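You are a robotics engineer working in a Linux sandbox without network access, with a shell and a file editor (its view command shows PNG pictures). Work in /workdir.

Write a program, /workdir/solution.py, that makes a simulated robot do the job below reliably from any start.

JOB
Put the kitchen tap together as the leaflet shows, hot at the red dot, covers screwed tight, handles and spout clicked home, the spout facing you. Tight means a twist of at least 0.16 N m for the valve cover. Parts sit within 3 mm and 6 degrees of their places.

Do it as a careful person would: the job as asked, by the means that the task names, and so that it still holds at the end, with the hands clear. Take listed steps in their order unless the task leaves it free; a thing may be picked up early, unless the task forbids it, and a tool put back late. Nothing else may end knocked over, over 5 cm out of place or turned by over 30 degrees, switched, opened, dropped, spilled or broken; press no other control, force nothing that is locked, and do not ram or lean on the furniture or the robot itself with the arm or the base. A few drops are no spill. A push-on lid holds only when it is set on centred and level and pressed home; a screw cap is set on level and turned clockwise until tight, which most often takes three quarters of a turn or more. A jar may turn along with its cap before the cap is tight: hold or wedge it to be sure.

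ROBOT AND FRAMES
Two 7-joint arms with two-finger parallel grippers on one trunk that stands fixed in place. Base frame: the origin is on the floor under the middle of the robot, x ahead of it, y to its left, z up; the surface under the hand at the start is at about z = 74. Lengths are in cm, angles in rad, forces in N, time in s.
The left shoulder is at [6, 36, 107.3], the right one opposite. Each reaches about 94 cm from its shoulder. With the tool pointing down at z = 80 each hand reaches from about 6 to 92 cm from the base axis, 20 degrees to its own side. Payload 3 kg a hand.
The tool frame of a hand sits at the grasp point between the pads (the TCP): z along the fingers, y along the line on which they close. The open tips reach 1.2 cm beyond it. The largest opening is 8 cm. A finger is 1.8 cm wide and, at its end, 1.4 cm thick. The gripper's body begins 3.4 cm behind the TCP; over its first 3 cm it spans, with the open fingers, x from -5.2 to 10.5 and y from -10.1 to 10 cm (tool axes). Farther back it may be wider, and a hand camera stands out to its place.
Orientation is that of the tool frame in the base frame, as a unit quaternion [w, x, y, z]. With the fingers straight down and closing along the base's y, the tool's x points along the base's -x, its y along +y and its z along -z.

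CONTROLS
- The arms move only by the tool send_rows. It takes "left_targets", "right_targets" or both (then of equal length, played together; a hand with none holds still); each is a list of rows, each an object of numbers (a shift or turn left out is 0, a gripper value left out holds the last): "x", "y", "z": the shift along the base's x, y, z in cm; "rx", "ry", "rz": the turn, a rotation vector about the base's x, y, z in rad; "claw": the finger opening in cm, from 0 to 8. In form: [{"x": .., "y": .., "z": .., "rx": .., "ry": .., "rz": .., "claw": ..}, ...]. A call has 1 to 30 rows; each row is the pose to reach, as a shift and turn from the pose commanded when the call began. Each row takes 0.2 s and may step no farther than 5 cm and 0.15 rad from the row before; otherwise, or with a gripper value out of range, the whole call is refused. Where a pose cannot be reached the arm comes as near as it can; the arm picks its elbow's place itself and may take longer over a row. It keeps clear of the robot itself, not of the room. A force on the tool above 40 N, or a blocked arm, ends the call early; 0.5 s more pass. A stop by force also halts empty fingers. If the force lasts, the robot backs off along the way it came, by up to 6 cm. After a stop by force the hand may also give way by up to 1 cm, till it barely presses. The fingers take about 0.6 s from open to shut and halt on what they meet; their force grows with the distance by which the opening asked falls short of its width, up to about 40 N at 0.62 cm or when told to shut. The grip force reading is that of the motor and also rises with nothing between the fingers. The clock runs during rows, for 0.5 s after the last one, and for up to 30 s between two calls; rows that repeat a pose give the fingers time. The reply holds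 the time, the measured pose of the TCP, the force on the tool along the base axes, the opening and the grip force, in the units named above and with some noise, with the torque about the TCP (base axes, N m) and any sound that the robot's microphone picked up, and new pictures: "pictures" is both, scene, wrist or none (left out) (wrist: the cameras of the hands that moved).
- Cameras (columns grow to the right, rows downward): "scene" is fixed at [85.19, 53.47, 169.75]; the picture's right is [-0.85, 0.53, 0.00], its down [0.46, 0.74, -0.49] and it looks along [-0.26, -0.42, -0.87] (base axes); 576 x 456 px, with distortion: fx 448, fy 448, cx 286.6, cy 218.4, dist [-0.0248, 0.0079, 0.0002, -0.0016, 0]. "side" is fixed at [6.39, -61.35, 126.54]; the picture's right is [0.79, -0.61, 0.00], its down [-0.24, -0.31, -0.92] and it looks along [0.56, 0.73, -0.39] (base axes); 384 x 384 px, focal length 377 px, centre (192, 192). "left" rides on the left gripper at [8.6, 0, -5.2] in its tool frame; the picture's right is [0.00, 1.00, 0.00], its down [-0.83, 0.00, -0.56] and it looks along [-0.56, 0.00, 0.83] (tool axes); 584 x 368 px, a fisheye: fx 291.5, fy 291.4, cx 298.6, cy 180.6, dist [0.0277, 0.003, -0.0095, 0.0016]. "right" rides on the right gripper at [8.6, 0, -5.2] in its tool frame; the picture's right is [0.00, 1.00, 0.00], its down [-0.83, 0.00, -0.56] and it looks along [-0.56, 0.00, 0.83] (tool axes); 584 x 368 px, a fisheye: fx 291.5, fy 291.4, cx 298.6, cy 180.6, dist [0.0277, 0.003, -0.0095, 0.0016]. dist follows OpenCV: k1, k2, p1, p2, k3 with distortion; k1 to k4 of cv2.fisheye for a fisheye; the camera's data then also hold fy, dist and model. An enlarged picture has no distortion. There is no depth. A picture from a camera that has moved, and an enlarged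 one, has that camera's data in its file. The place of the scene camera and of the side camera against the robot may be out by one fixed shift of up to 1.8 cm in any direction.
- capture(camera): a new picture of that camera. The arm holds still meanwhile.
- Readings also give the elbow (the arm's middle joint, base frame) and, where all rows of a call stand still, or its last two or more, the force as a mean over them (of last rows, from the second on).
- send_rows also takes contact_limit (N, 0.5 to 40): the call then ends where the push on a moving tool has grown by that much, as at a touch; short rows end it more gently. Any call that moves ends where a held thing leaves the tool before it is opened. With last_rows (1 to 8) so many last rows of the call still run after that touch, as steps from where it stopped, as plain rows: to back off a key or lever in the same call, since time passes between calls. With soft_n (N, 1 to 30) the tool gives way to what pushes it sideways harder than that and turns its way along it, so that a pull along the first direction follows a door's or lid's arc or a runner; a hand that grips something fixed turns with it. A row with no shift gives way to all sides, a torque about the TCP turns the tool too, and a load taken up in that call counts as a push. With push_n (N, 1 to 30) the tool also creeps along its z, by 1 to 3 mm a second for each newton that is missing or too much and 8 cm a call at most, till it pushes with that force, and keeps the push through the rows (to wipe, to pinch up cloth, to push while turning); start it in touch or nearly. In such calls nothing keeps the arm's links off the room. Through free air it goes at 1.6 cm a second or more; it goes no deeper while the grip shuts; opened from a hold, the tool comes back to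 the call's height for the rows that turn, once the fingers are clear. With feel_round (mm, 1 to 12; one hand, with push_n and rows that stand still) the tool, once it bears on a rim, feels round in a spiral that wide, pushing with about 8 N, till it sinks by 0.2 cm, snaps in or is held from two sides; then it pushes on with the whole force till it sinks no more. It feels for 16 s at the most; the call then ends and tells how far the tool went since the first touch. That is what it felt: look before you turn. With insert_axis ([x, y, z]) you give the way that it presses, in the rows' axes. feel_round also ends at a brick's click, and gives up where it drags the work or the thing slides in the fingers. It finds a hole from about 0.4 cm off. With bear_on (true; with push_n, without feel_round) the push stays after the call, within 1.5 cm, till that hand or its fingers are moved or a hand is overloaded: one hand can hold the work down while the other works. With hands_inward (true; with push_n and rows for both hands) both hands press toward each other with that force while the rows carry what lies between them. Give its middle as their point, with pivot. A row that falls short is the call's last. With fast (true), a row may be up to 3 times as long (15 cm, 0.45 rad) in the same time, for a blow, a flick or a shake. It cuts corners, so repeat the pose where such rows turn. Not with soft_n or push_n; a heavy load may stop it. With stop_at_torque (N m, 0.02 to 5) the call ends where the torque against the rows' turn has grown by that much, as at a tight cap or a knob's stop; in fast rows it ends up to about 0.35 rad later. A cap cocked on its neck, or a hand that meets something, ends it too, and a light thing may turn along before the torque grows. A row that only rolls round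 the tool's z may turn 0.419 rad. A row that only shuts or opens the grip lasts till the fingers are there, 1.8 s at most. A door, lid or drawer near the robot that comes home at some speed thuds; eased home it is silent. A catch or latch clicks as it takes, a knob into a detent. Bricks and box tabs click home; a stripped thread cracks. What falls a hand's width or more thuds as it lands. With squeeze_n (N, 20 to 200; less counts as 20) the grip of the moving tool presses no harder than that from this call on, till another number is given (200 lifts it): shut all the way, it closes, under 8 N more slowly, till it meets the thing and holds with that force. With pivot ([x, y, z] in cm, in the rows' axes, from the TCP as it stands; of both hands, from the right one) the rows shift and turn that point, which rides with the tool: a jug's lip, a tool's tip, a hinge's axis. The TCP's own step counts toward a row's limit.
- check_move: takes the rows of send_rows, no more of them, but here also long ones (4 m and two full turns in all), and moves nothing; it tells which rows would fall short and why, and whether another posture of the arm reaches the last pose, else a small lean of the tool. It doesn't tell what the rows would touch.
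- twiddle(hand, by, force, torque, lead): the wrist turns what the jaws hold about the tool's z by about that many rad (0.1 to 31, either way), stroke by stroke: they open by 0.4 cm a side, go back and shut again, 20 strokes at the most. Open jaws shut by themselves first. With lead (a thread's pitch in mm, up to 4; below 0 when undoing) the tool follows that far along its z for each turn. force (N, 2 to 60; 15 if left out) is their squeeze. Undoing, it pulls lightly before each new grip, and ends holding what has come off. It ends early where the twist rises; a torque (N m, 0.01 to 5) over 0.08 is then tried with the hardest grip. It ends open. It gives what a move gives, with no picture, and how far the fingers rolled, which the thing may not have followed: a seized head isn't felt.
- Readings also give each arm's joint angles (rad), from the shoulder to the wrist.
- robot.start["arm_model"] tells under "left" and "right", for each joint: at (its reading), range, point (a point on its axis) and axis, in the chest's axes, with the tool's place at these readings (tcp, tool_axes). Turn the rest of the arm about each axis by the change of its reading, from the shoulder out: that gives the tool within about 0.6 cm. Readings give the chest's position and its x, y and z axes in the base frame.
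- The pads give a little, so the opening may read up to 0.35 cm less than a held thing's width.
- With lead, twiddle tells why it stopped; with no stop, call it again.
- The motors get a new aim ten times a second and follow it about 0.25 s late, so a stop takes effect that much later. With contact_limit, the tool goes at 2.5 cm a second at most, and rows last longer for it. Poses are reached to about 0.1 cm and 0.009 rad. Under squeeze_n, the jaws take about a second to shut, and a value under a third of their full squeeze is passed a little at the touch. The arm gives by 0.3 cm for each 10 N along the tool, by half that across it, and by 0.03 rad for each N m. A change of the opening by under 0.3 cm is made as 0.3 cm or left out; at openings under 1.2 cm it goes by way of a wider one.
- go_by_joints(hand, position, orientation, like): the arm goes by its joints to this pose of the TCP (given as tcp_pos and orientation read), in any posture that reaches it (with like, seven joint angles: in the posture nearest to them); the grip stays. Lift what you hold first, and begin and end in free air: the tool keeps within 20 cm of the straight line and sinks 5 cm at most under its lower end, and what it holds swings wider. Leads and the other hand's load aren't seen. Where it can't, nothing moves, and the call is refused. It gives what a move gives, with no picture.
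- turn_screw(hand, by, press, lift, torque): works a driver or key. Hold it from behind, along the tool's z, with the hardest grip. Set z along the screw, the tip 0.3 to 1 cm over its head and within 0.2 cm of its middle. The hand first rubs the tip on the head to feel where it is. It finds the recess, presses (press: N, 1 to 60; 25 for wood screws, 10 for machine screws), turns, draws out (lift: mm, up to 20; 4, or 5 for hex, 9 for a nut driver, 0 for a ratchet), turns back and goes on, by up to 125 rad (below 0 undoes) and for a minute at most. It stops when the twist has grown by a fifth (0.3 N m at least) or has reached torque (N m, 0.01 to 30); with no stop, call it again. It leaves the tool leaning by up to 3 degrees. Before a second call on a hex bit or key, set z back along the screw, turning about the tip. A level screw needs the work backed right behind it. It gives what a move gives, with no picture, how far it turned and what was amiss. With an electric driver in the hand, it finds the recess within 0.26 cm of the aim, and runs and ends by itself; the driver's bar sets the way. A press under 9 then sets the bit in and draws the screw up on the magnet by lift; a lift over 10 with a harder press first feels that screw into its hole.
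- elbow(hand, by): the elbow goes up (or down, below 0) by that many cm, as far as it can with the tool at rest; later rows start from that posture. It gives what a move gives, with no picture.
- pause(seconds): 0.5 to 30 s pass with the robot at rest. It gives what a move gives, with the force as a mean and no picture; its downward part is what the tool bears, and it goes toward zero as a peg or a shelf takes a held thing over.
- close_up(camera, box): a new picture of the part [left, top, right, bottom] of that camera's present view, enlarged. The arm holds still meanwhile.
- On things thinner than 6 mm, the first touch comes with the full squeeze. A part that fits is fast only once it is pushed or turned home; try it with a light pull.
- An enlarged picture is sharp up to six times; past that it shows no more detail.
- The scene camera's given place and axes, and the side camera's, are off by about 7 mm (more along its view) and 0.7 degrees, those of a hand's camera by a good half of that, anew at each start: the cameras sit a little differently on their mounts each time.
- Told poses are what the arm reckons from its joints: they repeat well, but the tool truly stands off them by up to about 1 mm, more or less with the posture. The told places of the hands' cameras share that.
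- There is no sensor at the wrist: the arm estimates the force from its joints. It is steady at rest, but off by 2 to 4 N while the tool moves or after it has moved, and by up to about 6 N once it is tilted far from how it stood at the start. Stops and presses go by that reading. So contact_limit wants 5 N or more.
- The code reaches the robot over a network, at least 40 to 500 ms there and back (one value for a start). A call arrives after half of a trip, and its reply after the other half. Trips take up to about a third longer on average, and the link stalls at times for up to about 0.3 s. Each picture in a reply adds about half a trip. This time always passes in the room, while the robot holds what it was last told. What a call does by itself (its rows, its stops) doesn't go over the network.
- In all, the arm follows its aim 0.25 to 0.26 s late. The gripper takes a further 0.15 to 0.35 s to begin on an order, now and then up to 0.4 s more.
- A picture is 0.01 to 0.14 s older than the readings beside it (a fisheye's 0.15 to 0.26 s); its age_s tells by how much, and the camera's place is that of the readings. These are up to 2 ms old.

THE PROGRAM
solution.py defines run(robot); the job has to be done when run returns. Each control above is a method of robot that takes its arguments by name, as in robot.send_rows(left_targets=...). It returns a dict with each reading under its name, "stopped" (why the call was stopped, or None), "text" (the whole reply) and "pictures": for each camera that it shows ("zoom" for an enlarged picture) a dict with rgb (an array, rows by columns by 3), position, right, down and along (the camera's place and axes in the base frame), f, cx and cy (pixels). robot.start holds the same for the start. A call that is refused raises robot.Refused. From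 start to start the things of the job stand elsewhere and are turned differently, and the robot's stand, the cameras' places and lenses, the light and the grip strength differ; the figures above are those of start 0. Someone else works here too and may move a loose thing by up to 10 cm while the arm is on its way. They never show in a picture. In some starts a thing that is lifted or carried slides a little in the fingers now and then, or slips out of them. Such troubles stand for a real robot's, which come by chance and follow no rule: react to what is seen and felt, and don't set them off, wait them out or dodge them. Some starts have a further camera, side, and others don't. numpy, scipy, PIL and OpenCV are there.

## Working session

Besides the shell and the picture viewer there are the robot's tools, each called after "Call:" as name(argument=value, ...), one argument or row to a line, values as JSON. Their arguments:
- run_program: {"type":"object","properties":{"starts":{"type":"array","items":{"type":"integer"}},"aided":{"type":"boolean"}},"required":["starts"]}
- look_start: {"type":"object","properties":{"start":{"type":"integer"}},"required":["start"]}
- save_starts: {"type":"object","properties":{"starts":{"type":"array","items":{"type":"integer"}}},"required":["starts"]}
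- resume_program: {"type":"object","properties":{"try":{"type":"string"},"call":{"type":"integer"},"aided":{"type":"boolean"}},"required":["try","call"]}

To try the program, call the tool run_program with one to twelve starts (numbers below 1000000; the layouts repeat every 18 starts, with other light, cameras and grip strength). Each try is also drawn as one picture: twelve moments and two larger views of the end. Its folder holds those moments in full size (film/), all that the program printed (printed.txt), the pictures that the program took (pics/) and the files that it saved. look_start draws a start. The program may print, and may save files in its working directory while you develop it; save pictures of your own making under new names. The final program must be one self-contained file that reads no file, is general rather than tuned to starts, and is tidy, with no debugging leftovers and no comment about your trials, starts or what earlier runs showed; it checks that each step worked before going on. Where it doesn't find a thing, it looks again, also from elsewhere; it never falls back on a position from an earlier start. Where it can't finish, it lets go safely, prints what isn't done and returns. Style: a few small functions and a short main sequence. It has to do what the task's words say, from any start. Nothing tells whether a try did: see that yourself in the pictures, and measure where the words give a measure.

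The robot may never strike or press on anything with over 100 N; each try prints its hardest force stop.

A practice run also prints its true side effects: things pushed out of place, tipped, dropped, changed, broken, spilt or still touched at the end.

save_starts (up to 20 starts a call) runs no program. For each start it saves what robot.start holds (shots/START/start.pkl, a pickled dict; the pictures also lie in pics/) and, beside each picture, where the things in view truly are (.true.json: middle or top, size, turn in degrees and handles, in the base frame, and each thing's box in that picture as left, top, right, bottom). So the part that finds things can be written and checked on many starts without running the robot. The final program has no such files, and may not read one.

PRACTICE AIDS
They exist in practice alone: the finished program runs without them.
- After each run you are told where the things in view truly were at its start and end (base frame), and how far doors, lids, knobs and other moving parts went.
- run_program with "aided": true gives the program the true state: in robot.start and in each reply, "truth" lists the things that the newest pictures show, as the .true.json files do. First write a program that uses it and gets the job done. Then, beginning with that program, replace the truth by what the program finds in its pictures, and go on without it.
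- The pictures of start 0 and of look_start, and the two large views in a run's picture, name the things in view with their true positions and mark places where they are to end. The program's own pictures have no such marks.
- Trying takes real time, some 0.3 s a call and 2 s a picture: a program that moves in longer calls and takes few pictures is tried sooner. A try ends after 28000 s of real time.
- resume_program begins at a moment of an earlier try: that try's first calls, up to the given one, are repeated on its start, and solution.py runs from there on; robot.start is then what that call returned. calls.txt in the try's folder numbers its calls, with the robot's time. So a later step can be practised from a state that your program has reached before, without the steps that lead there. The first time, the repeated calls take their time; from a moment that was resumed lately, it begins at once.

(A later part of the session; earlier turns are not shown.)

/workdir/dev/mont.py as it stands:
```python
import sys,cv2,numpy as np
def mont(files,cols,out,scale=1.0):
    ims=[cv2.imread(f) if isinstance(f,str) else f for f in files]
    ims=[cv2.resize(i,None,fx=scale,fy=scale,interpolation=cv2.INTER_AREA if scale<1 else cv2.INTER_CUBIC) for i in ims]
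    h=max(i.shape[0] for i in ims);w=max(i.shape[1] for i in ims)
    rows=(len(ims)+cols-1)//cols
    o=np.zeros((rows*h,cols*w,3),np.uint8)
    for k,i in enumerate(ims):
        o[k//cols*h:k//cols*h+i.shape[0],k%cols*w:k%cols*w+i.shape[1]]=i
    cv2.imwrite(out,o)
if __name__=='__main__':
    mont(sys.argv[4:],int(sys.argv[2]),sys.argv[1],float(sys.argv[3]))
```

```bash
cd /workdir/dev; cat src/20_parts.py; cat t45.py; cat t46.py
```

```text
# ---------------------------------------------------------------- the things on the table

POST_Y, DOT_X, BOARD_TOP = 7.5, -4.1, 3.8
PLAIN = dict(rims="", sides=False)


def post(y):
    return [upright(1.9, 4.6, 9.8, y=y, rims="b", sides=False), upright(1.36, 9.8, 10.6, y=y, bore=1.03, rims="b")]


def tap_shape():
    rods = SOCKET.rods + [Rod(6.3 * Z - POST_Y * Y, 6.3 * Z + POST_Y * Y, 1.2, **PLAIN)]
    for y in (POST_Y, -POST_Y):
        dot = upright(0.7, BOARD_TOP - 0.1, BOARD_TOP, DOT_X, y, rims="b", sides=False)
        rods += post(y) + [dot, upright(2.6, BOARD_TOP, 4.6, y=y, **PLAIN)]
    return Shape(rods, rectangle(5.5, 13, BOARD_TOP), [block((-5.5, -13, 0), (5.5, 13, BOARD_TOP))])


def valve_shape(body):
    rods = [upright(1.1, 2.1, 3.0, **PLAIN), upright(0.95, 3.0, 3.13, rims="b", sides=False),
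            upright(0.39, 3.13, 4.0, rims=""), *STEM.rods]
    lower, upper = ([apply(spin(a), [1.3, 0, z]) for a in turns(6)] for z in (2.1, 3.0))
    if body:
        rods += [upright(0.85, 0, 0.14, rims="a", sides=False), upright(0.98, 0.14, 2.1, rims="")]
    return Shape(rods, polygon(lower) + polygon(upper) + list(zip(lower, upper)))


def handle_shape():
    rods = [upright(1.1, 0, 1.7, bore=0.46, rims="a"), upright(1.1, 1.7, 2.84, rims="b", sides=False),
            upright(0.92, 2.84, 3.2, rims="a", sides=False)]
    for out in (X, Y, -X, -Y):
        root, neck, knob, tip = (2.25 * Z + r * out for r in (1.1, 1.94, 2.49, 2.9))
        rods += [Rod(root, neck, 0.36, rims=""), Rod(neck, knob, 0.36, flare=0.16, rims=""),
                 Rod(knob, tip, 0.52, flare=-0.22, rims="b")]
    return Shape(rods)


def round_the_bend(a):
    """Takes the top of the spout's straight part along its bend by an angle."""
    return pose((-6, 0, 13), -a * Y) @ pose((6, 0, -13))


def spout_shape():
    bend = [apply(round_the_bend(a), 13 * Z) for a in np.linspace(0, np.pi, 11)]
    rods = SPIGOT.rods + [upright(1.1, 4, 13, rims=""), upright(1.1, 11.9, 13, x=-12, rims=""),
                          upright(1.25, 10.4, 11.9, x=-12)]
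    return Shape(rods + [Rod(a, b, 1.1, rims="") for a, b in zip(bend, bend[1:])])


POST = Shape(post(0))
STEM = Shape([upright(0.39, 4.0, 5.86, rims=""), upright(0.39, 5.86, 6.1, flare=-0.13, rims="b")])
SOCKET = Shape([upright(2.0, 4.6, 9.8, bore=1.4, rims="b", sides=False)])
SPIGOT = Shape([upright(1.0, 0.25, 2.8, rims="a"), upright(0.8, 0, 0.25, rims="a", sides=False), upright(1.25, 2.8, 4)])
VALVE_HEAD = valve_shape(body=False)
FLANGE = Shape([upright(1.7, 2, 2.9, bore=1.06, rims="b")])
TAP = tap_shape()
RACK = Shape(blocks=[block((-7.6, -2.9, 0), (7.6, 2.9, 1.4))])
LEDGES = {RACK: list(product((-5, 0, 5), [0], [1.4])), TAP: list(product((-3, 3), range(-10, 11, 5), [BOARD_TOP]))}
PAGE = pose((6.75, 0, 13.25), -1.1 * Y)
LEAFLET = Shape(blocks=[np.vstack([apply(PAGE, block((-14.9, -21, -0.1), (14.9, 21, 0), 1.4)),
                                   block((18, -21, 0), (19.3, 21, 10), 3)])])


@dataclass(eq=False)
class Kind:
    """A kind of part, how it is held, and how it sits in the tap."""
    name: str
    shape: Shape
    alike: int             # in how many turns about its axis it looks the same
    grip: float            # height over its foot at which the pads bear on it
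    lead: float            # how far that place lies ahead of the tool's centre
    width: float           # opening of the jaws on it
    seat: float            # height of its foot over the table when it is home
    depth: float           # how far it sinks from the first possible touch until it is home
    rests: tuple           # tilts and rolls in which it may rest on the table
    jaws: float = 0.0      # direction in which the jaws close on it
    bend: float = 0.0      # how far round its bend the jaws take it
    spares: tuple = ()     # further heights, leads and widths at which it can be held
    marks: tuple = ()      # radii and heights of rings on which it is red or blue
    clicks: bool = False   # whether it clicks home, turned a set way
    lead_in: float = 0.45  # how far it sinks from the first possible touch until its socket guides it
    clarity: float = 0.9   # how much of its outline shows in a picture

    @property
    def leanings(self):
        """Tilts and rolls in which it may lean on something."""
        return [*self.rests, *product(turns(16)[1:8], np.arange(0, 2 * np.pi / self.alike, 0.4))]

    def on_table(self, tilt, roll):
        """Poses in which it touches the table with a tilt and a roll, turned every way."""
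        T = pose(turn=tilt * X) @ spin(roll)
        T = raised(T, TABLE - apply(T, self.shape.cloud)[:, 2].min())
        return [spin(a) @ T for a in turns(24)[:24 // self.alike if np.sin(tilt) < 0.1 else 24]]


STANDING, HEAD_DOWN = (0, 0), (np.pi, 0)
ON_ONE_SPOKE = (0.84, np.pi / 12), (0.84, -np.pi / 12)
VALVE = Kind("valve", valve_shape(body=True), alike=6, grip=2.6, lead=0.9, width=2.2, seat=8.47, depth=2.13,
             rests=(STANDING, (1.49, np.pi / 6)), spares=((5.2, 0.5, 0.8),), marks=((0.7, 3.13), (0.99, 1.0)))
COVER = Kind("cover", Shape([upright(1.9, 0, 1.3, bore=1.45, rims="a"), upright(1.9, 1.3, 2.6, bore=0.51, rims="b")]),
             alike=24, grip=1.7, lead=0.3, width=3.75, seat=9.8, depth=4.3, lead_in=1.9,
             rests=(STANDING, (np.pi / 2, 0), HEAD_DOWN))
HANDLE = Kind("handle", handle_shape(), alike=4, grip=2.25, lead=0.15, width=2.7, seat=13.0, depth=1.5, clicks=True,
              rests=(STANDING, (1.065, np.pi / 4), HEAD_DOWN, *ON_ONE_SPOKE), jaws=np.pi / 4,
              spares=((0.65, 0.3, 2.2),), marks=((0.6, 3.2),), clarity=0.6)
BUSH = Kind("bush", Shape([upright(1.35, 0, 2, bore=1.06, rims="a"), upright(1.7, 2, 2.9, bore=1.06)]), alike=24,
            grip=2.45, lead=0.65, width=3.3, seat=7.8, depth=2.0, rests=(STANDING, (1.4, 0), HEAD_DOWN),
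            spares=((0.8, 0.55, 2.7),))
SPOUT = Kind("spout", spout_shape(), alike=1, grip=13.0, lead=0.0, width=2.2, seat=7.82, depth=2.8, clicks=True,
             rests=((np.pi / 2, 0), (np.pi / 2, np.pi)), bend=0.4, clarity=0.5)
STEPS = [(VALVE, "hot"), (VALVE, "cold"), (COVER, "hot"), (COVER, "cold"), (HANDLE, "hot"), (HANDLE, "cold"),
         (BUSH, "middle"), (SPOUT, "middle")]


@dataclass(eq=False)
class Part:
    kind: Kind
    pose: np.ndarray
    colour: str = ""
    fast: bool = False

    @property
    def middle(self):
        return apply(self.pose, self.kind.shape.middle)

    @property
    def cloud(self):
        return apply(self.pose, self.kind.shape.cloud)

    @property
    def floor(self):
        """Height over the table of what it rests on."""
        return self.cloud[:, 2].min() - TABLE

    @property
    def tilt(self):
        return angle(self.pose[:3, 2], Z)

    def same_as(self, other):
        in_line = angle(self.pose[:3, 2], other.pose[:3, 2]) < 0.15
        return self.kind is other.kind and in_line and norm(self.middle - other.middle) < 0.6

    def overlaps(self, other):
        return norm(self.cloud[:, None] - other.cloud).min() < 0.6 and norm(self.cloud - other.middle).min() < 1.5


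from tools import *
import time
d=load('/workdir/runs/077_start153/106_ledge.pkl')
s,T=find_by_outline(d['pics'],COVER,np.array([[76.6,10.6,74]]),COVER.leanings);print(round(s/.9,2),apply(T,COVER.shape.middle),round(np.degrees(angle(T[:3,2],Z))))
k=int(sys.argv[1])
fs=sorted(glob.glob('/workdir/runs/0*/*_ledge.pkl'));seen=set()
for f in fs:
    d=load(f);kind=KD[d['kind']]
    if 'spots' not in d: continue
    key=(f[14:26],kind.name,len(d['spots']),d['score']>.5*kind.clarity)
    if key in seen: continue
    seen.add(key)
    if len(seen)%2!=k: continue
    t=time.time();s,T=find_by_outline(d['pics'],kind,d['spots'],kind.leanings)
    print(f[14:],kind.name,len(d['spots']),'old',round(d['score']/kind.clarity,2),round(np.degrees(angle(d['pose'][:3,2],Z))),'new',round(s/kind.clarity,2),T[:3,3].round(1),round(np.degrees(angle(T[:3,2],Z))),round(time.time()-t),flush=True)
from tools import *
d=load('/workdir/runs/077_start153/106_ledge.pkl');P=d['pics']
s,T=find_by_outline(P,COVER,np.array([[76.6,10.6,74]]),COVER.leanings);ims=[]
for U in (T,T@COVER.shape.upended):
    s,U=refine(P,COVER.shape,U,[.3]*3+[.1]*3,reaches=(.3,.2,.12,.06))
    print(round(s,2),apply(U,COVER.shape.middle),U[:3,2],[round(agreement(p,COVER.shape,U,.035)[0],2) for p in P])
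    for p in P:
        c=(p.project(apply(U,COVER.shape.middle))*3).astype(int);im=overlay(p,[(COVER.shape,U)],3);ims.append(sq(im[max(0,c[1]-250):c[1]+250,max(0,c[0]-250):c[0]+250]))
mont(ims,3,'a.png',.7)
```

```bash
cd /workdir/dev; cat src/70_steps.py
```

```text
# ---------------------------------------------------------------- taking a part

def find(bench, kind, place):
    """The loose part for a place: the one of its colour, or most to its side. Looks round again if none is known."""
    colour = place if kind.marks else ""

    def known():
        return [part for part in bench.loose if part.kind is kind and part.colour in (colour, "")]

    for number in range(1, len(ROUNDS) + 2):
        if not known():
            bench.survey(number)
        for spot in bench.odd_spots():
            if not known():
                bench.look_on(spot[None], kind, kind.leanings)
        for shape in filter(bench.fixed.__contains__, LEDGES):
            if not known():
                bench.look_on(apply(bench.fixed[shape], LEDGES[shape]), kind, kind.leanings if number == 2 else kind.rests)
        if known():
            return max(known(), key=lambda part: (part.colour == colour, part.middle[1] * bench.post_y[place]))
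    raise Missing(f"the {kind.name} is nowhere to be seen")


def check_place(bench, arm, part):
    """Look at a loose part and correct its pose."""
    kind, before = part.kind, part.pose
    picture = arm.look(part.middle, kind.shape.radius + 1.5)
    against_fixtures = picture.mask(kind.shape, before) & bench.fixtures_in(picture, 0.3)
    score, part.pose = settle(picture, bench.things_in(picture, arm) | against_fixtures, kind, before, 1.0, tries=3)
    if score < 0.35 or part not in bench.loose:
        bench.forget(part)
        raise Trouble(f"the {kind.name} is not where it was")
    if angle(part.pose[:3, 2], before[:3, 2]) > 1:
        raise Trouble(f"the {kind.name} lies the other way round")
    if kind.alike > 6 and np.sin(part.tilt) < 0.1:
        part.pose[:3, :3] = before[:3, :3]


def close_on(bench, arm, part, take, width):
    """Shut the jaws on a part on the table, looking at it on the way down."""
    grip = inv(part.pose) @ take
    bench.tried.append(take)
    bench.park(bench.other(arm))
    arm.open(width + GAPE)
    bench.travel(arm, hover(take))
    bench.scan(arm, near=part.middle)
    for distance in (4.5, 0):
        check_place(bench, arm, part)
        if arm.clearance(part.pose @ grip, bench.obstacles(without=[part]), arm.gape) < 0.1:
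            raise Trouble(f"something is in the way of the {part.kind.name}")
        arm.move(part.pose @ grip @ pose(-distance * Z), step=0.5, contact_limit=9)
    arm.shut()
    bench.forget(part)


def pick(bench, carry):
    """Take a part up from the table."""
    arm, part, centred = carry.arm, carry.part, inv(carry.take) @ carry.part.pose
    close_on(bench, arm, part, carry.take, carry.width)
    if not -carry.slack < arm.reading("opening") - carry.width < 0.9:
        raise Trouble(f"the jaws did not close on the {part.kind.name}")
    arm.load = Part(part.kind, inv(arm.pose) @ part.pose, part.colour)
    arm.load.pose[1, 3] = centred[1, 3]
    arm.back_off()


def check_load(arm):
    """Look at the part in the jaws and correct its pose there if it has slid; returns whether it was made out."""
    part, tool, kind = arm.load, arm.pose, arm.load.kind
    picture, held = arm.look(apply(tool, part.middle), kind.shape.radius + 1), tool @ part.pose
    y = arm.reading("opening") / 2 + 0.85
    shape = kind.shape.behind([Rod(*apply(inv(part.pose), [(0, y, -4), (0, y, 1.2)]), 0.9, **PLAIN) for y in (y, -y)])
    score, T = refine([picture], shape, held, (0.02, 0.02, 0.2, 0, 0, 0.03), tool)
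    view, rolls = unit(tool[:3, 3] - picture.eye), (0, np.pi / 6) if kind is VALVE else (0,)
    guesses = [pose(slide * cross(tool[:3, 1], view)) @ tool @ pose(turn=a * Y) @ part.pose @ spin(roll)
               for slide, a, roll in product(np.linspace(-0.9, 0.9, 7), np.linspace(-0.6, 0.6, 21), rolls)]
    guess = search(picture, shape, guesses, 0.15, view)[0]
    slid_score, slid = refine([picture], shape, guess, (0.2, 0.05, 0.2, 0.01, 0.1, 0.03), tool)
    if slid_score > score + 0.1:
        score, T = slid_score, slid
    if score < 0.45 * kind.clarity:
        return False
    part.pose, part.colour = inv(tool) @ T, part.colour or colour_of(picture, kind, T)
    return True


# ---------------------------------------------------------------- putting it in, or down

def push(arm, T, beyond, limit, wiggle=0.0):
    """Go straight down through a pose until the push reaches a limit; returns the height left over that pose."""
    way = arm.pose[2, 3] - T[2, 3] + beyond
    start = pose(np.r_[T[:2, 3] - arm.pose[:2, 3], 0]) @ arm.pose
    steps = np.linspace(0, way, min(30, int(abs(way) / 0.1) + 2))
    path = [raised(start, -step) @ spin(wiggle * np.sin(8 * step)) for step in steps]
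    stopped = arm.send(rows_for(path, arm.pose), contact_limit=limit)
    left = arm.pose[2, 3] - T[2, 3]
    if not stopped and left + beyond > 0.25:
        arm.send([{"z": float(left + beyond)}])
    return left


def let_go(arm):
    """Open the jaws and back off from the part."""
    arm.open(max(arm.gape, arm.reading("opening") + 1))
    arm.move(arm.pose @ pose(-4 * Z), hover(arm.pose), step=1.5)


def set_down(bench, arm, goal):
    """Put the held part on the table, and see how it comes to rest."""
    part = arm.load
    bench.park(bench.other(arm))
    bench.travel(arm, hover(goal @ inv(part.pose)))
    if part.kind is not SPOUT:
        check_load(arm)
    T = goal @ inv(part.pose)
    arm.move(raised(T, 2), step=0.5, contact_limit=9)
    push(arm, T, 0.2, 6)
    let_go(arm)
    bench.look_over(arm)


def socket_shift(bench, pictures, kind, place):
    """How far the socket for a part shows from where the tap's pose puts it."""
    shape, height = {VALVE: (POST, 0), COVER: (VALVE_HEAD, VALVE.seat), HANDLE: (STEM, VALVE.seat),
                     BUSH: (SOCKET, 0), SPOUT: (FLANGE, BUSH.seat)}[kind]
    T = bench.fitted[VALVE, place].pose if kind is COVER else bench.tap @ pose((0, bench.post_y[place], height))
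    guesses = [pose((x, y, 0)) @ T for x, y in product(np.linspace(-0.4, 0.4, 9), repeat=2)]
    guess = max(guesses, key=lambda T: sum(agreement(picture, shape, T, 0.06)[0] for picture in pictures))
    score, seen = refine(pictures, shape, guess, (0.1, 0.1, 0, 0, 0, 0.05))
    return pose(seen[:3, 3] - T[:3, 3]) if score > 0.45 else np.eye(4)


def sight_spout(bench, arm, goal):
    """See the held spout with the other hand's camera, from two sides; returns the pictures that show the bush."""
    other, part, tool = bench.other(arm), arm.load, arm.pose
    point, close, wide = apply(goal, 6 * Z), [], []
    for turn in (0.3, -0.7):
        bench.aim(other, point, 30, other.heading(point) + turn * other.sign, 0.9)
        close.append(other.look(point, 5))
        wide.append(other.look(apply(tool, part.middle), 14))
    slides = [round_the_bend(SPOUT.bend) @ spin(roll) @ round_the_bend(slide - SPOUT.bend)
              for slide, roll in product(np.arange(-0.16, 0.17, 0.08), (-0.12, 0, 0.12))]
    guesses = [tool @ pose(turn=a * Y) @ part.pose @ slide for a in np.arange(-0.4, 0.41, 0.04) for slide in slides]
    guesses.sort(key=lambda T: -sum(agreement(picture, SPOUT.shape, T, 0.2, 0.4)[0] for picture in wide))
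    fits = [refine(wide, SPOUT.shape, T, [0.3] * 3 + [0.05] * 3, reaches=(reach, 0.4, 0.25, 0.25, 0.12, 0.08))
            for T, reach in product(guesses[:4], (0.8, 0.4))]
    score, T = refine(close, SPIGOT, best_fit(fits)[1], (0.1, 0.1, 0.1, 0, 0, 0))
    if score < 0.4:
        raise Trouble("the spout does not sit well in the jaws")
    part.pose = inv(tool) @ T
    return close


def line_up(bench, arm, goal, place):
    """Bring the held part over its socket; returns the tool pose at which it will be home."""
    part, kind = arm.load, arm.load.kind
    if kind is SPOUT:
        bench.travel(arm, raised(goal @ inv(part.pose), kind.depth + 3))
        pictures = sight_spout(bench, arm, goal)
    else:
        bench.travel(arm, hover(goal @ inv(part.pose)))
        pictures = [arm.look(apply(goal, (kind.depth - 1) * Z), 4)]
        if not check_load(arm) or part.colour not in (place, ""):
            raise Trouble(f"the {kind.name} in the jaws is not as it should be")
    if Judge(bench.obstacles()).putting(arm, raised(goal, 0.2), part, arm.reading("opening") - 1) == np.inf:
        raise Trouble(f"the {kind.name} has slid too far in the jaws")
    home = socket_shift(bench, pictures, kind, place) @ goal @ inv(part.pose)
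    arm.move(raised(home, kind.depth + 2), step=1)
    arm.move(raised(home, kind.depth + 0.8), step=0.5, contact_limit=9)
    return home


def insert(bench, arm, goal, place):
    """Lower the held part into its socket, feeling for it if need be, and let go."""
    kind, arm.clicks = arm.load.kind, 0
    for attempt in range(3):
        home = line_up(bench, arm, goal, place)
        part = bench.fitted[kind, place] = Part(kind, goal)
        left = push(arm, home, 0.4, 8)
        if left > kind.depth - kind.lead_in:
            arm.send([{}] * 2, push_n=12, feel_round=2 + attempt, insert_axis=[0, 0, -1])
            left = arm.pose[2, 3] - home[2, 3]
        if left < kind.depth - kind.lead_in and norm(arm.pose[:2, 3] - home[:2, 3]) < 0.4:
            if kind.clicks and not arm.clicks:
                push(arm, raised(arm.pose, -left), 1.8, 30)
            part.fast = arm.clicks > 0 or kind is VALVE
            return let_go(arm)
        del bench.fitted[kind, place]
        arm.move(raised(arm.pose, kind.depth + 2 - left), step=1)
    raise Trouble(f"the {kind.name} does not go into its place")


def make_way(bench, part):
    """Take off a handle that bars the way to a part, bring the part into the open, and put the handle on again."""
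    place = barring_handle(bench, part)
    if not place:
        bench.forget(part)
        raise Trouble(f"no hand gets at the {part.kind.name}")
    bench.tried.append(bench.seat(HANDLE, place))
    bench.to_do.insert(0, (HANDLE, place))
    arm = take_out(bench, HANDLE, place, bench.fitted[HANDLE, place].pose)
    set_down(bench, arm, plan_return(bench, arm))
    carry = plan_shift(bench, part) or plan_rescue(bench, part)
    if carry:
        pick(bench, carry)
        set_down(bench, carry.arm, carry.goal)
    install_next(bench)


def fetch(bench, kind, place):
    """Bring a part from the table into its place, by way of other places on the table if need be."""
    for _ in range(6):
        part, seat = find(bench, kind, place), bench.seat(kind, place)
        carry = plan_carry(bench, part, seat) or plan_rescue(bench, part) or plan_clearing(bench, part)
        if not carry:
            make_way(bench, part)
            continue
        pick(bench, carry)
        if in_tap(carry.goal):
            return insert(bench, carry.arm, carry.goal, place)
        set_down(bench, carry.arm, carry.goal)
    raise Trouble(f"no way is found to bring the {kind.name} to its place")


# ---------------------------------------------------------------- making it fast

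def faults(part, seen):
    """Whether a part in the tap, as it is seen, stands too high, and whether it stands askew."""
    high = seen[2, 3] - part.pose[2, 3] > (0.45 if part.kind.clicks else 0.25)
    return high, part.kind.clicks and abs(rotvec(seen @ inv(part.pose))[2]) > 0.08


def inspect(bench, part):
    """The pose in which a camera sees a part in the tap, if it does; in doubt it looks from three sides."""
    kind, shape, fits = part.kind, {VALVE: VALVE_HEAD, BUSH: FLANGE}.get(part.kind, part.kind.shape), []
    point, cell = apply(part.pose, shape.middle + Z), max(0.08, 0.012 * shape.radius)
    yaws = np.arange(-0.52, 0.53, 2 * cell / shape.radius) if kind.alike <= 6 else [0]
    guesses = [raised(part.pose, z) @ spin(a) for z, a in product(np.arange(0, kind.depth + 0.3, 1.5 * cell), yaws)]
    arm = min(bench.arms, key=lambda arm: norm(arm.pose[:3, 3] - point))
    bench.park(bench.other(arm))
    for turn in (0, 0.8, -0.8):
        bench.aim(arm, point, 16 + 1.4 * shape.radius, arm.heading(point) + turn * arm.sign, 0.7)
        picture = arm.look(point, shape.radius + 2)
        fits += [refine([picture], shape, T, (0.02, 0.02, 0.2, 0, 0, 0.05))
                 for T in search(picture, shape, guesses, 0, cell=cell)[:5]]
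        score, T = best_fit(fits)
        seen = T if score > 0.6 * kind.clarity else None
        if seen is not None and not (part.fast and any(faults(part, seen))):
            break
    return seen


def approach(bench, part, poses, opening, height):
    """Bring a hand to a height over the best of some poses at a part in the tap; returns the arm and that pose."""
    arm, T = plan_touch(bench, part, poses, opening)
    arm.open(opening)
    bench.travel(arm, hover(T))
    arm.move(T @ pose(-height * Z), step=0.5, contact_limit=9)
    arm.clicks = 0
    return arm, T


def from_above(part, height):
    return [pose(apply(part.pose, height * Z), a * Z) @ DOWN for a in turns(36)]


def screw_tight(bench, part):
    """Turn a cover until the twist shows that it is tight."""
    arm, _ = approach(bench, part, from_above(part, 2.45), COVER.width + GAPE, 0)
    for _ in range(3):
        arm.reply = arm.robot.twiddle(hand=arm.side, by=31, force=20, torque=0.35, lead=1.5)
        part.fast = "torque" in (arm.reply["stopped"] or "")
        if part.fast:
            break
    arm.open(COVER.width + GAPE)
    arm.back_off()


def press_home(bench, part):
    """Press on top of a part with the finger tips."""
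    top, opening = {VALVE: (3.13, 1.3), HANDLE: (3.2, 0), BUSH: (2.9, 1.5)}[part.kind]
    arm, T = approach(bench, part, from_above(part, top + 1.22), opening, part.kind.depth + 0.5)
    push(arm, T, 0, 7)
    push(arm, T, 1.8, 30)
    part.fast = part.fast or arm.clicks > 0 or not part.kind.clicks
    arm.back_off()


def press_by_flange(bench, part, seen):
    """Take the bush by its flange and work it down, so that it does not give way with a jolt."""
    arm, T = approach(bench, part, from_above(part, 3.57), BUSH.width + GAPE, seen[2, 3] - part.pose[2, 3])
    arm.shut()
    push(arm, T, 1.8, 30, wiggle=0.07)
    part.fast = True
    let_go(arm)


def take_out(bench, kind, place, seen):
    """Draw a part straight out of the tap; returns the arm that holds it."""
    poses = [T for T, _ in grips(Part(kind, seen))]
    arm, T = approach(bench, bench.fitted[kind, place], poses, kind.width + GAPE, 0)
    arm.shut()
    arm.move(raised(arm.pose, kind.depth + 1.5), step=0.15)
    if arm.reading("opening") < kind.width - 0.55:
        raise Trouble(f"the {kind.name} does not come out")
    arm.load = Part(kind, inv(T) @ seen)
    del bench.fitted[kind, place]
    return arm


def make_fast(bench, kind, place):
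    """Screw or press a part home, until it is seen to be there."""
    for _ in range(4):
        part = bench.fitted[kind, place]
        seen = inspect(bench, part)
        if seen is None:
            bench.look_on(apply(part.pose, np.outer(np.arange(kind.depth, 0, -0.3), Z)), kind, kind.leanings)
            del bench.fitted[kind, place]
            raise Trouble(f"the {kind.name} is not in its place")
        high, askew = faults(part, seen)
        if part.fast and not high and not askew:
            part.pose[:3, :3] = seen[:3, :3]
            return
        if askew or kind is SPOUT:
            insert(bench, take_out(bench, kind, place, seen), part.pose, place)
        elif kind is COVER:
            screw_tight(bench, part)
        elif kind is BUSH and not part.fast:
            press_by_flange(bench, part, seen)
        else:
            press_home(bench, part)
    raise Missing(f"the {kind.name} does not go home")


def square_up(bench, place):
    """See that a handle still stands square to the board, and turn it back if it has been brushed."""
    part = bench.fitted[HANDLE, place]
    for _ in range(3):
        seen = inspect(bench, part)
        if seen is None:
            raise Trouble(f"the {place} handle does not show")
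        off = wrap(4 * bearing((inv(bench.tap) @ seen)[:, 0])) / 4
        if abs(off) < 0.06:
            return
        arm, T = approach(bench, part, [T for T, _ in grips(Part(HANDLE, seen))], HANDLE.width + GAPE, 0)
        arm.shut()
        arm.move(seen @ spin(-off) @ inv(seen) @ T, stop_at_torque=0.6)
        let_go(arm)
    raise Missing(f"the {place} handle does not stay square")


# ---------------------------------------------------------------- the job

def recover(bench):
    """Put down what is still held, get the hands clear and look at the place again."""
    for arm in bench.arms:
        arm.untwist()
        arm.lift_elbow()
        if arm.load:
            held = Part(arm.load.kind, arm.pose @ arm.load.pose)
            bench.fitted = {key: part for key, part in bench.fitted.items()
                            if part.kind is not held.kind or norm(part.middle[:2] - held.middle[:2]) > 2 or part.fast}
            arm.back_off()
            set_down(bench, arm, plan_return(bench, arm))
        elif arm.pose[2, 3] < TABLE + 30 and bench.post_y:
            arm.open(arm.gape)
            arm.back_off()
            bench.look_over(arm)


def install_next(bench):
    """Do the first step of the leaflet that is not done."""
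    step = bench.to_do[0]
    if step not in bench.fitted:
        fetch(bench, *step)
    make_fast(bench, *step)
    bench.to_do.remove(step)


def persist(bench, step, *arguments):
    """Do a step, and try it again after a mishap."""
    for attempt in range(8):
        try:
            if attempt:
                recover(bench)
            return step(bench, *arguments)
        except (Trouble, bench.robot.Refused) as trouble:
            print(f"Trying again: {trouble}.")
    raise Missing("a step failed again and again")


def withdraw(bench):
    """Leave nothing in the hands, and take them clear."""
    if any(arm.load for arm in bench.arms):
        recover(bench)
    for arm in bench.arms:
        bench.park(arm)


def run(robot):
    bench = Bench(robot)
    try:
        persist(bench, Bench.measure)
        persist(bench, Bench.survey)
        while bench.to_do:
            persist(bench, install_next)
        for place in ("hot", "cold"):
            persist(bench, square_up, place)
        print("The tap is together.")
    except Missing as reason:
        left = ", ".join(f"{place} {kind.name}" for kind, place in bench.to_do)
        print(f"Stopped: {reason}. Not done: {left or 'the last check of the handles'}.")
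    try:
        persist(bench, withdraw)
    except Missing:
        print("The hands could not be taken clear.")
```

```bash
cd /workdir/dev; cat src/10_geometry.py src/50_bench.py
```

```text
"""Assemble the kitchen tap: valves, covers, handles, bush and spout, in the leaflet's order.

Lengths are in cm. A pose is a 4 x 4 matrix. A part's frame has its origin at the foot and z along its axis;
the tap's frame lies on the table under the middle socket, with x pointing away from the robot.
"""
from copy import copy
from dataclasses import dataclass
from functools import cached_property
from itertools import product

import cv2
import numpy as np
from scipy.optimize import least_squares
from scipy.spatial.transform import Rotation

TABLE = 74.0
X, Y, Z = np.eye(3)


class Trouble(Exception):
    """A step did not work, but may do so at another try."""


class Missing(Exception):
    """A thing that the job needs is nowhere to be seen."""


# ---------------------------------------------------------------- poses

def pose(at=(0, 0, 0), turn=(0, 0, 0)):
    T = np.eye(4)
    T[:3, :3], T[:3, 3] = cv2.Rodrigues(np.array(turn, float))[0], at
    return T


def spin(angle):
    return pose(turn=angle * Z)


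def raised(T, height):
    return pose(height * Z) @ T


def apply(T, points):
    return np.asarray(points, float) @ T[:3, :3].T + T[:3, 3]


def inv(T):
    return np.linalg.inv(T)


def rotvec(T):
    return Rotation.from_matrix(T[:3, :3]).as_rotvec()


def norm(v):
    return np.sqrt(np.einsum("...i,...i", v, v))


def cross(u, v):
    return u[[1, 2, 0]] * v[[2, 0, 1]] - u[[2, 0, 1]] * v[[1, 2, 0]]


def unit(v):
    return v / np.maximum(norm(v), 1e-9)[..., None]


def angle(u, v):
    return np.arccos(np.clip(u @ v, -1, 1))


def bearing(v):
    return np.arctan2(v[1], v[0])


def wrap(a):
    return (a + np.pi) % (2 * np.pi) - np.pi


def turns(n):
    return np.arange(n) * 2 * np.pi / n


def distance_to_segment(points, a, b):
    along = np.clip((points - a) @ (b - a) / ((b - a) @ (b - a)), 0, 1)
    return norm(points - a - np.outer(along, b - a))


# ---------------------------------------------------------------- shapes

@dataclass
class Rod:
    """A cylinder from a to b, wider at b by flare. rims names the ends that show; sides, whether its flanks do."""
    a: np.ndarray
    b: np.ndarray
    r: float
    bore: float = 0.0
    flare: float = 0.0
    rims: str = "ab"
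    sides: bool = True

    @property
    def ends(self):
        return {"a": (self.a, self.r), "b": (self.b, self.r + self.flare)}

    def ring(self, centre, r, step=0.2):
        axis = unit(self.b - self.a)
        u = unit(cross(axis, X if abs(axis[0]) < 0.9 else Y))
        t = turns(max(8, int(2 * np.pi * r / step)))[:, None]
        out = np.cos(t) * u + np.sin(t) * cross(axis, u)
        return centre + r * out, np.cross(axis, out)

    def surface(self):
        shares = np.linspace(0, 1, int(norm(self.b - self.a)) + 2)
        return np.vstack([self.ring(self.a + s * (self.b - self.a), self.r + s * self.flare, 0.7)[0] for s in shares])

    def hides(self, points, eye):
        """Which of the points lie in or behind this rod."""
        length = norm(self.b - self.a)
        axis, p, d = (self.b - self.a) / length, points - self.a, unit(eye - points)
        pz, dz = p @ axis, d @ axis + 1e-9
        p, d = p - np.outer(pz, axis), d - np.outer(dz, axis)
        dd = (d * d).sum(1) + 1e-9
        middle = -(p * d).sum(1) / dd
        core = self.r + min(self.flare, 0) - 0.03
        half = np.sqrt(np.maximum(middle ** 2 - ((p * p).sum(1) - core ** 2) / dd, 0))
        ends = np.sort([(0.02 - pz) / dz, (length - 0.02 - pz) / dz], axis=0)
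        return np.maximum(np.maximum(middle - half, ends[0]), 0) < np.minimum(middle + half, ends[1])


def upright(r, z0, z1, x=0.0, y=0.0, **looks):
    return Rod(np.array([x, y, z0]), np.array([x, y, z1]), r, **looks)


def line(a, b, step=0.2):
    """Points and tangents from a to b."""
    n = max(1, round(norm(b - a) / step))
    return a + np.outer((np.arange(n) + 0.5) / n, b - a), np.tile(unit(b - a), (n, 1))


def polygon(corners):
    corners = np.array(corners, float)
    return list(zip(corners, np.roll(corners, 1, axis=0)))


def rectangle(x, y, z=0.0):
    return polygon([(-x, -y, z), (x, -y, z), (x, y, z), (-x, y, z)])


def block(low, high, step=1.0):
    """Points on the faces of a box."""
    grid = np.array(list(product(*(np.linspace(a, b, int((b - a) / step) + 2) for a, b in zip(low, high)))))
    return grid[np.any((grid == low) | (grid == high), axis=1)]


class Shape:
    """A rigid thing made of rods and convex blocks, with further straight edges."""

    def __init__(self, rods=(), edges=(), blocks=()):
        self.rods = list(rods)
        self.pieces = [rod.surface() for rod in rods] + list(blocks)
        self.cloud = np.vstack(self.pieces)
        self.middle = (self.cloud.min(0) + self.cloud.max(0)) / 2
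        self.radius = norm(self.cloud - self.middle).max()
        self.upended = pose(2 * self.middle[2] * Z, np.pi * X)
        self.creases = [line(a, b) for a, b in edges]
        for rod in rods:
            for centre, radius in map(rod.ends.get, rod.rims):
                self.creases += [rod.ring(centre, r) for r in (radius, rod.bore) if r]

    def behind(self, rods):
        """The same thing, partly hidden by further rods."""
        shape = copy(self)
        shape.rods = self.rods + rods
        return shape

    def outline(self, T, eye):
        """Points and tangents, in the thing's frame, of the edges that an eye sees with the thing at T."""
        eye, pieces = apply(inv(T), eye), list(self.creases)
        for rod in self.rods:
            axis = unit(rod.b - rod.a)
            across = cross(axis, eye - rod.a)
            ratio = rod.r / max(norm(across), 1e-6)
            if rod.sides and ratio < 0.3:
                side, near = unit(across), cross(unit(across), axis)
                for shift in (ratio * near + sign * np.sqrt(1 - ratio ** 2) * side for sign in (1, -1)):
                    pieces.append(line(*(centre + radius * shift for centre, radius in rod.ends.values())))
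        points, tangents = (np.vstack(column) for column in zip(*pieces))
        seen = ~np.any([rod.hides(points, eye) for rod in self.rods], axis=0)
        return points[seen], tangents[seen]


# ---------------------------------------------------------------- the bench: what is where

WORK_AREA = np.array([(20, -62), (100, 66)])
TABLE_BEFORE_TAP = 41
# For each round of looking: the points looked at (y for the left arm), distance, heading off the arm's own, slant.
ROUNDS = [[((58, 22), 46, 0, 0.45), ((78, 20), 42, 0, 0.3), ((94, 16), 46, 0.15, 0.6)],
          [((48, 12), 36, -0.9, 0.4), ((84, 4), 34, -0.7, 0.3), ((84, 38), 36, 0, 0.45), ((54, 44), 38, -0.6, 0.4)],
          [((42, 30), 40, -2.4, 0.4), ((68, 0), 32, -1.6, 0.45), ((76, 18), 34, -2.6, 0.2), ((70, 50), 38, 0.8, 0.4)]]


def in_work_area(points):
    return np.all((points[..., :2] > WORK_AREA[0]) & (points[..., :2] < WORK_AREA[1]), axis=-1)


def poses_on_table(xs, ys, yaws):
    return np.array([pose((x, y, TABLE), yaw * Z) for x, y, yaw in product(xs, ys, yaws)])


def landmarks(y):
    """The dot, the post's mouth and the middle socket's mouth, in the tap's frame."""
    return np.array([(DOT_X, y, BOARD_TOP), (0, y, 10.6), (0, 0, 9.8)])


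def sight_tap(picture, T, reach):
    """The pose near T at which the tap suits one picture, whatever the error in the camera's place."""
    along = picture.pose[:3, 2]
    T = search(picture, TAP, [pose(k * reach * along) @ T for k in np.linspace(-0.9, 0.9, 9)], reach, along, 0.12)[0]
    return refine([picture], TAP, T, (0.3, 0.3, 0.3, 0.01, 0.01, 0.02), reaches=(0.25, 0.12, 0.06, 0.04))[1]


class Bench:
    """The two arms and what they know of the table."""

    def __init__(self, robot):
        self.robot, self.arms = robot, [Arm(robot, "left"), Arm(robot, "right")]
        self.fixed, self.loose, self.fitted, self.post_y = {}, [], {}, {}
        self.to_do, self.tried, self.blobs = list(STEPS), [], []

    @property
    def tap(self):
        return self.fixed[TAP]

    def other(self, arm):
        return self.arms[arm is self.arms[0]]

    def seat(self, kind, place):
        return self.tap @ pose((0, self.post_y[place], kind.seat))

    def note(self, part):
        """Count a part among the loose ones, in place of any that it would overlap."""
        if not any(map(part.same_as, self.loose)):
            self.loose = [other for other in self.loose if not part.overlaps(other)] + [part]

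    def forget(self, part):
        self.loose = [other for other in self.loose if other is not part]

    def tries_at(self, T):
        return sum(np.allclose(T, other, atol=0.2) for other in self.tried)

    def obstacles(self, without=(), hand=None):
        """Points on all that is known to be on the table, and on one hand."""
        parts = [part for part in [*self.loose, *self.fitted.values()] if part not in without]
        things = [*self.fixed.items(), *((part.kind.shape, part.pose) for part in parts)]
        clouds = [np.empty((0, 3))] + [apply(T, shape.cloud) for shape, T in things]
        if hand:
            clouds += [apply(hand.pose, block(box[:3], box[3:], 2.5)) for box in BODY + finger_boxes(8)]
            if hand.load:
                clouds.append(apply(hand.pose @ hand.load.pose, hand.load.kind.shape.cloud))
        return np.vstack(clouds)

    def travel(self, arm, goal):
        """Take an arm to a pose, no higher over the things than it needs to."""
        cloud = self.obstacles(hand=self.other(arm))

        def room(T):
            return min(arm.clearance(T, cloud, arm.reading("opening"), arm.load), arm.slack(T)[0] + 2)

        if room(arm.pose) < 0.5:
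            arm.back_off()
        needed = np.clip(min(room(arm.pose), room(goal)) - 0.2, 0.2, 2.0)
        for height in (TABLE, 88, 94, 98, 103, 109, 116):
            stops = [arm.drawn_in(raised(T, max(0, height - T[2, 3]))) for T in (arm.pose, goal)] + [goal]
            if all(room(T) > needed for T in arm.route([arm.pose] + stops, step=2.5, turn=0.2)):
                arm.move(*stops)
                return arm.lift_elbow()
        raise Trouble(f"there is no free way for the {arm.side} arm")

    def park(self, arm):
        if norm(arm.pose[:3, 3] - arm.home) > 2:
            self.travel(arm, pose(arm.home) @ DOWN)

    def can_follow(self, arm, stops):
        self.park(self.other(arm))
        return arm.can_follow(stops)

    def aim(self, arm, point, distance, heading, slant):
        """Turn an arm's camera on a point, as nearly from the given side and slant as there is room for."""
        cloud = self.obstacles(hand=self.other(arm))
        changes = sorted(product(np.arange(-6, 7) * 0.25, (0, 0.15, -0.15, 0.3, -0.3, 0.45), (0, 6, 12)),
                         key=lambda c: abs(c[0]) + 2 * abs(c[1]) + 0.1 * c[2])
        for turn, tilt, back in changes:
            T = viewpoint(point, distance + back, heading + turn, slant + tilt)
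            if arm.reaches(T) and arm.clearance(T, cloud, arm.reading("opening")) > 3:
                return self.travel(arm, T)
        raise Trouble(f"the {arm.side} camera finds no place to look from")

    def stations(self, number):
        """Take the arms through a round of looking; yields the arm at each place."""
        for arm in self.arms:
            self.park(self.other(arm))
            for (x, y), distance, turn, slant in ROUNDS[number % len(ROUNDS)]:
                point = np.array([x, y * arm.sign, TABLE])
                self.aim(arm, point, distance, arm.heading(point) + turn * arm.sign, slant)
                yield arm

    def measure(self):
        """Find the tap, the rack and the leaflet, and calibrate both cameras on the tap."""
        taken = []
        for number in range(len(ROUNDS)):
            for arm in self.stations(number):
                picture = arm.capture()
                if arm.table_tint is None:
                    arm.table_tint = np.median(picture.tint[:FINGER_ROW][in_work_area(picture.ground())[:FINGER_ROW]])
                taken.append((arm, picture, picture.things(arm.table_tint)))
            self.fixed = {}
            self.find_fixtures([view[1:] for view in taken])
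            if TAP in self.fixed:
                break
        else:
            raise Trouble("the tap's body was not found")
        self.calibrate()
        for arm, picture, _ in taken:
            picture.pose = picture.told @ arm.mount
        self.find_fixtures([view[1:] for view in taken])

    def find_fixtures(self, views):
        def look_for(shape, frame, size, xs, ys, enough):
            if shape in self.fixed:
                grid = self.fixed[shape][None]
            else:
                grid = poses_on_table(np.arange(*xs, 2), np.arange(*ys, 2), np.linspace(-0.6, 0.6, 7))
            score, T = place_outline(views, frame, size, grid)
            if score > enough:
                self.fixed[shape] = T

        if TAP not in self.fixed:
            look_for(TAP, pose(1.9 * Z), (6, 13.5), (45, 88), (-30, 36), 0.6)
        if TAP in self.fixed:
            look_for(RACK, pose(Z), (7.7, 3), (45, 92), (-50, 56), 0.6)
            look_for(LEAFLET, PAGE, (14.9, 21), (self.tap[0, 3] + 12, 108), (-30, 40), 0.3)

    def picture_tap(self, arm):
        """Enlarged pictures of both posts from several sides, each with the post's y."""
        taken = []
        for distance, turn, slant in ((38, 0, 0.4), (22, 1.2, 0.55), (20, 0, 0.6), (22, -1.2, 0.55), (28, -2.5, 0.3)):
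            centre = apply(self.tap, 8 * Z)
            self.aim(arm, centre, distance, arm.heading(centre) + turn * arm.sign, slant)
            if not taken:
                picture, guesses = arm.look(centre, 15), [self.tap @ spin(a) for a in np.arange(-0.15, 0.16, 0.03)]
                T = search(picture, TAP, guesses, 3, cell=0.25)[0]
                self.fixed[TAP] = refine([picture], TAP, T, ON_TABLE, reaches=(0.5, 0.25, 0.12))[1]
            taken += [(arm, arm.look(apply(self.tap, [-1, 0.8 * y, 8]), 6.5), y) for y in (POST_Y, -POST_Y)]
        return taken

    def calibrate(self):
        """Solve for the tap's pose and for how each camera sits on its hand; see which post is the hot one."""
        taken = []
        for arm in self.arms:
            self.park(self.other(arm))
            taken += self.picture_tap(arm)
        guess, x = self.tap, np.zeros(15)

        def misses(x):
            self.fixed[TAP] = guess @ pose((x[12], x[13], 0), x[14] * Z)
            for arm, (shift, turn) in zip(self.arms, x[:12].reshape(2, 2, 3)):
                arm.mount = pose(0.6 * shift, 0.01 * turn)
            rows = [0.3 * x[:12]]
            for (arm, picture, y), pixels in zip(taken, sightings):
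                picture.pose, points = picture.told @ arm.mount, apply(self.tap, landmarks(y))
                rows.append((picture.project(points) - pixels).ravel() / picture.scale(points[1]) / 0.03)
            return np.concatenate(rows)

        for reach in (1.8, 0.4):
            sightings = [picture.project(apply(sight_tap(picture, self.tap, reach), landmarks(y)))
                         for _, picture, y in taken]
            x = least_squares(misses, x, loss="soft_l1").x
            if np.median(np.abs(misses(x))) > 6:
                raise Trouble("the pictures of the tap do not agree with each other")
        red_side = np.sign(sum(y * (picture.colours(pixels)[0, 0] @ [1, 0, -1])
                               for (_, picture, y), pixels in zip(taken, sightings)))
        self.post_y = {"hot": POST_Y * red_side, "cold": -POST_Y * red_side, "middle": 0.0}

    def fixtures_in(self, picture, margin):
        things = [*self.fixed.items(), *((part.kind.shape, part.pose) for part in self.fitted.values())]
        return np.any([picture.mask(shape, T, margin) for shape, T in things], axis=0)

    def things_in(self, picture, arm):
        return picture.things(arm.table_tint) & ~self.fixtures_in(picture, 0.3)

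    def scan(self, arm, near=None):
        """Bring the list of loose parts up to date with what an arm's camera shows (near a point, if one is given)."""
        picture = arm.capture()
        ground = picture.ground()
        on_table = in_work_area(ground) & (ground[..., 0] > self.tap[0, 3] - TABLE_BEFORE_TAP)
        in_view = on_table & (norm(ground - picture.eye) < 70)
        in_view[FINGER_ROW:] = in_view[:2] = False
        clear = in_view & ~self.fixtures_in(picture, 0.5)
        things = picture.things(arm.table_tint) & clear
        for part in self.loose:
            place = picture.mask(part.kind.shape, part.pose)
            in_plain_view = (clear & place).sum() > 0.7 * place.sum() > 0 and unit(picture.eye - part.middle)[2] > 0.7
            bare = in_plain_view and (things & place).sum() < 0.15 * place.sum()
            if bare and agreement(picture, part.kind.shape, part.pose, 0.1, 0.3)[0] < 0.3:
                self.forget(part)
            else:
                things &= ~picture.mask(part.kind.shape, part.pose, 0.8)
        count, labels = cv2.connectedComponents(cv2.dilate(things.astype(np.uint8), np.ones((5, 5), np.uint8)))
        for label in sorted(range(1, count), key=lambda label: -(labels == label).sum()):
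            points = picture.meet(np.argwhere(things & (labels == label))[:, ::-1], (TABLE + 1.8) * Z)
            if len(points) and len(points) > picture.scale(points[0]) ** 2 and in_view[labels == label].mean() > 0.97:
                (x, y), radius = cv2.minEnclosingCircle(points[:, :2].astype(np.float32))
                centre = np.array([x, y, TABLE + 1.8])
                if radius < 14 and (near is None or norm(centre - near) < 14 + radius):
                    part = self.identify(arm, centre, radius)
                    if part:
                        self.note(part)
                        things &= ~picture.mask(part.kind.shape, part.pose, 0.8)
                    elif all(norm(centre - other) > 2.5 for other in self.blobs):
                        self.blobs.append(centre)

    def identify(self, arm, centre, radius):
        """The part that a blob is, if any."""
        picture = arm.look(centre, max(radius + 3, 5.5))
        kinds, reach, enough = ([SPOUT], 4, 0.55) if radius > 6 else ([VALVE, COVER, HANDLE, BUSH], 2, 0.66)
        score, part = recognise(picture, self.things_in(picture, arm), picture.project(centre), kinds, reach)
        return part if score > enough else None

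    def look_over(self, arm):
        """Scan the table under an arm's hand, from further sides while a part is not accounted for."""
        point = np.r_[arm.pose[:2, 3], TABLE]
        for turn in (0, 1.1, -1.1):
            self.aim(arm, point, 32, arm.heading(point) + turn * arm.sign, 0.3)
            self.scan(arm)
            if len(self.loose) + len(self.fitted) >= len(STEPS):
                break

    def odd_spots(self):
        """Spots on the table with a blob that was not made out, or with a kind of part of which there are too many."""
        seen, needed = [part.kind for part in [*self.loose, *self.fitted.values()]], [kind for kind, _ in STEPS]
        surplus = [part.middle for part in self.loose if seen.count(part.kind) > needed.count(part.kind)]
        return [np.r_[point[:2], TABLE] for point in self.blobs + surplus]

    def look_on(self, spots, kind, rests):
        """Look for a part by its outline alone, from three sides, where it may rest on or lean against something."""
        point, pictures = spots.mean(0), []
        arm = self.arms[int(point[1] < 0)]
        self.park(self.other(arm))
        for turn in (0, 1.1, -1.1):
            self.aim(arm, point, 30, arm.heading(point) + turn * arm.sign, 0.3)
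            pictures.append(arm.look(point, norm(spots - point).max() + kind.shape.radius + 3))
        score, T = find_by_outline(pictures, kind, spots, rests)
        if score > 0.62 * kind.clarity:
            self.note(Part(kind, T, max(colour_of(picture, kind, T) for picture in pictures)))

    def survey(self, number=0):
        self.blobs = []
        for arm in self.stations(number):
            self.scan(arm)
```

```bash
cd /workdir/dev; cat tools.py | head -40; cat build.py; grep -n "upended" ../solution.py | head
```

```text
import sys,glob,json,pickle,cv2,numpy as np
sys.path.insert(0,'/workdir/dev')
from mont import mont
np.set_printoptions(precision=3,suppress=True,linewidth=160)
def source(): return ''.join(open(f).read() for f in sorted(glob.glob('/workdir/dev/src/*.py')))
import types
S=types.ModuleType('S');sys.modules['S']=S
for f in sorted(glob.glob('/workdir/dev/src/*.py')): exec(compile(open(f).read(),f,'exec'),S.__dict__)
globals().update({k:v for k,v in S.__dict__.items() if not k.startswith('__')})
def overlay(pic,items,scale=1,text=None):
    im=cv2.resize(pic.rgb[...,::-1].copy(),None,fx=scale,fy=scale,interpolation=cv2.INTER_CUBIC)
    for shape,T in items:
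        for u,v in (pic.project(apply(T,shape.outline(T,pic.eye)[0]))+.5)*scale-.5:
            if abs(u)<5000 and abs(v)<5000: cv2.circle(im,(int(u*16),int(v*16)),14,(0,255,0),-1,cv2.LINE_AA,4)
    if text: cv2.putText(im,text,(5,22),0,.7,(0,255,255),2)
    return im
def loadpic(path):
    d=json.load(open(path.replace('.png','.json')));d={k:(np.array(v) if isinstance(v,list) else v) for k,v in d.items()}
    d['rgb']=cv2.imread(path)[...,::-1].copy();return d
def mkpic(d):
    p=Picture.__new__(Picture);p.__dict__.update(d);p.smooth=cv2.GaussianBlur(p.rgb.astype(np.float32),(0,0),1.0);p.fields={};return p
def load(f):
    d=pickle.load(open(f,'rb'))
    if 'pic' in d: d['pic']=mkpic(d['pic'])
    if 'pics' in d: d['pics']=[mkpic(p) for p in d['pics']]
    return d
KINDS=(VALVE,COVER,HANDLE,BUSH,SPOUT)
SH={k.name:k.shape for k in KINDS};SH.update({k:v for k,v in S.__dict__.items() if isinstance(v,Shape)})
KD={k.name:k for k in KINDS}
def sq(im,n=584):
    s=n/max(im.shape[:2]);im=cv2.resize(im,None,fx=s,fy=s);o=np.zeros((n,n,3),np.uint8);o[:im.shape[0],:im.shape[1]]=im[:n,:n];return o

class FakeRobot:
    Refused=RuntimeError
    start=pickle.load(open('/workdir/shots/0/start.pkl','rb'))
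def bench_of(d):
    b=Bench(FakeRobot());b.fixed={SH[k]:v for k,v in d['fixed'].items()}
    b.loose=[Part(KD[k],T,c) for k,T,c in d['loose']];b.fitted={(KD[k],pl):Part(KD[k],T) for k,pl,T in d['fitted']};b.post_y=d['post_y']
    b.can_follow=lambda *a:True
    return b
import sys,glob
src=''.join(open(f).read() for f in sorted(glob.glob('/workdir/dev/src/*.py')))
src=src.rstrip()+'\n'
for extra in sys.argv[1:]: src+='\n\n'+open('/workdir/dev/'+extra).read()
open('/workdir/solution.py','w').write(src)
compile(src,'s','exec')
```

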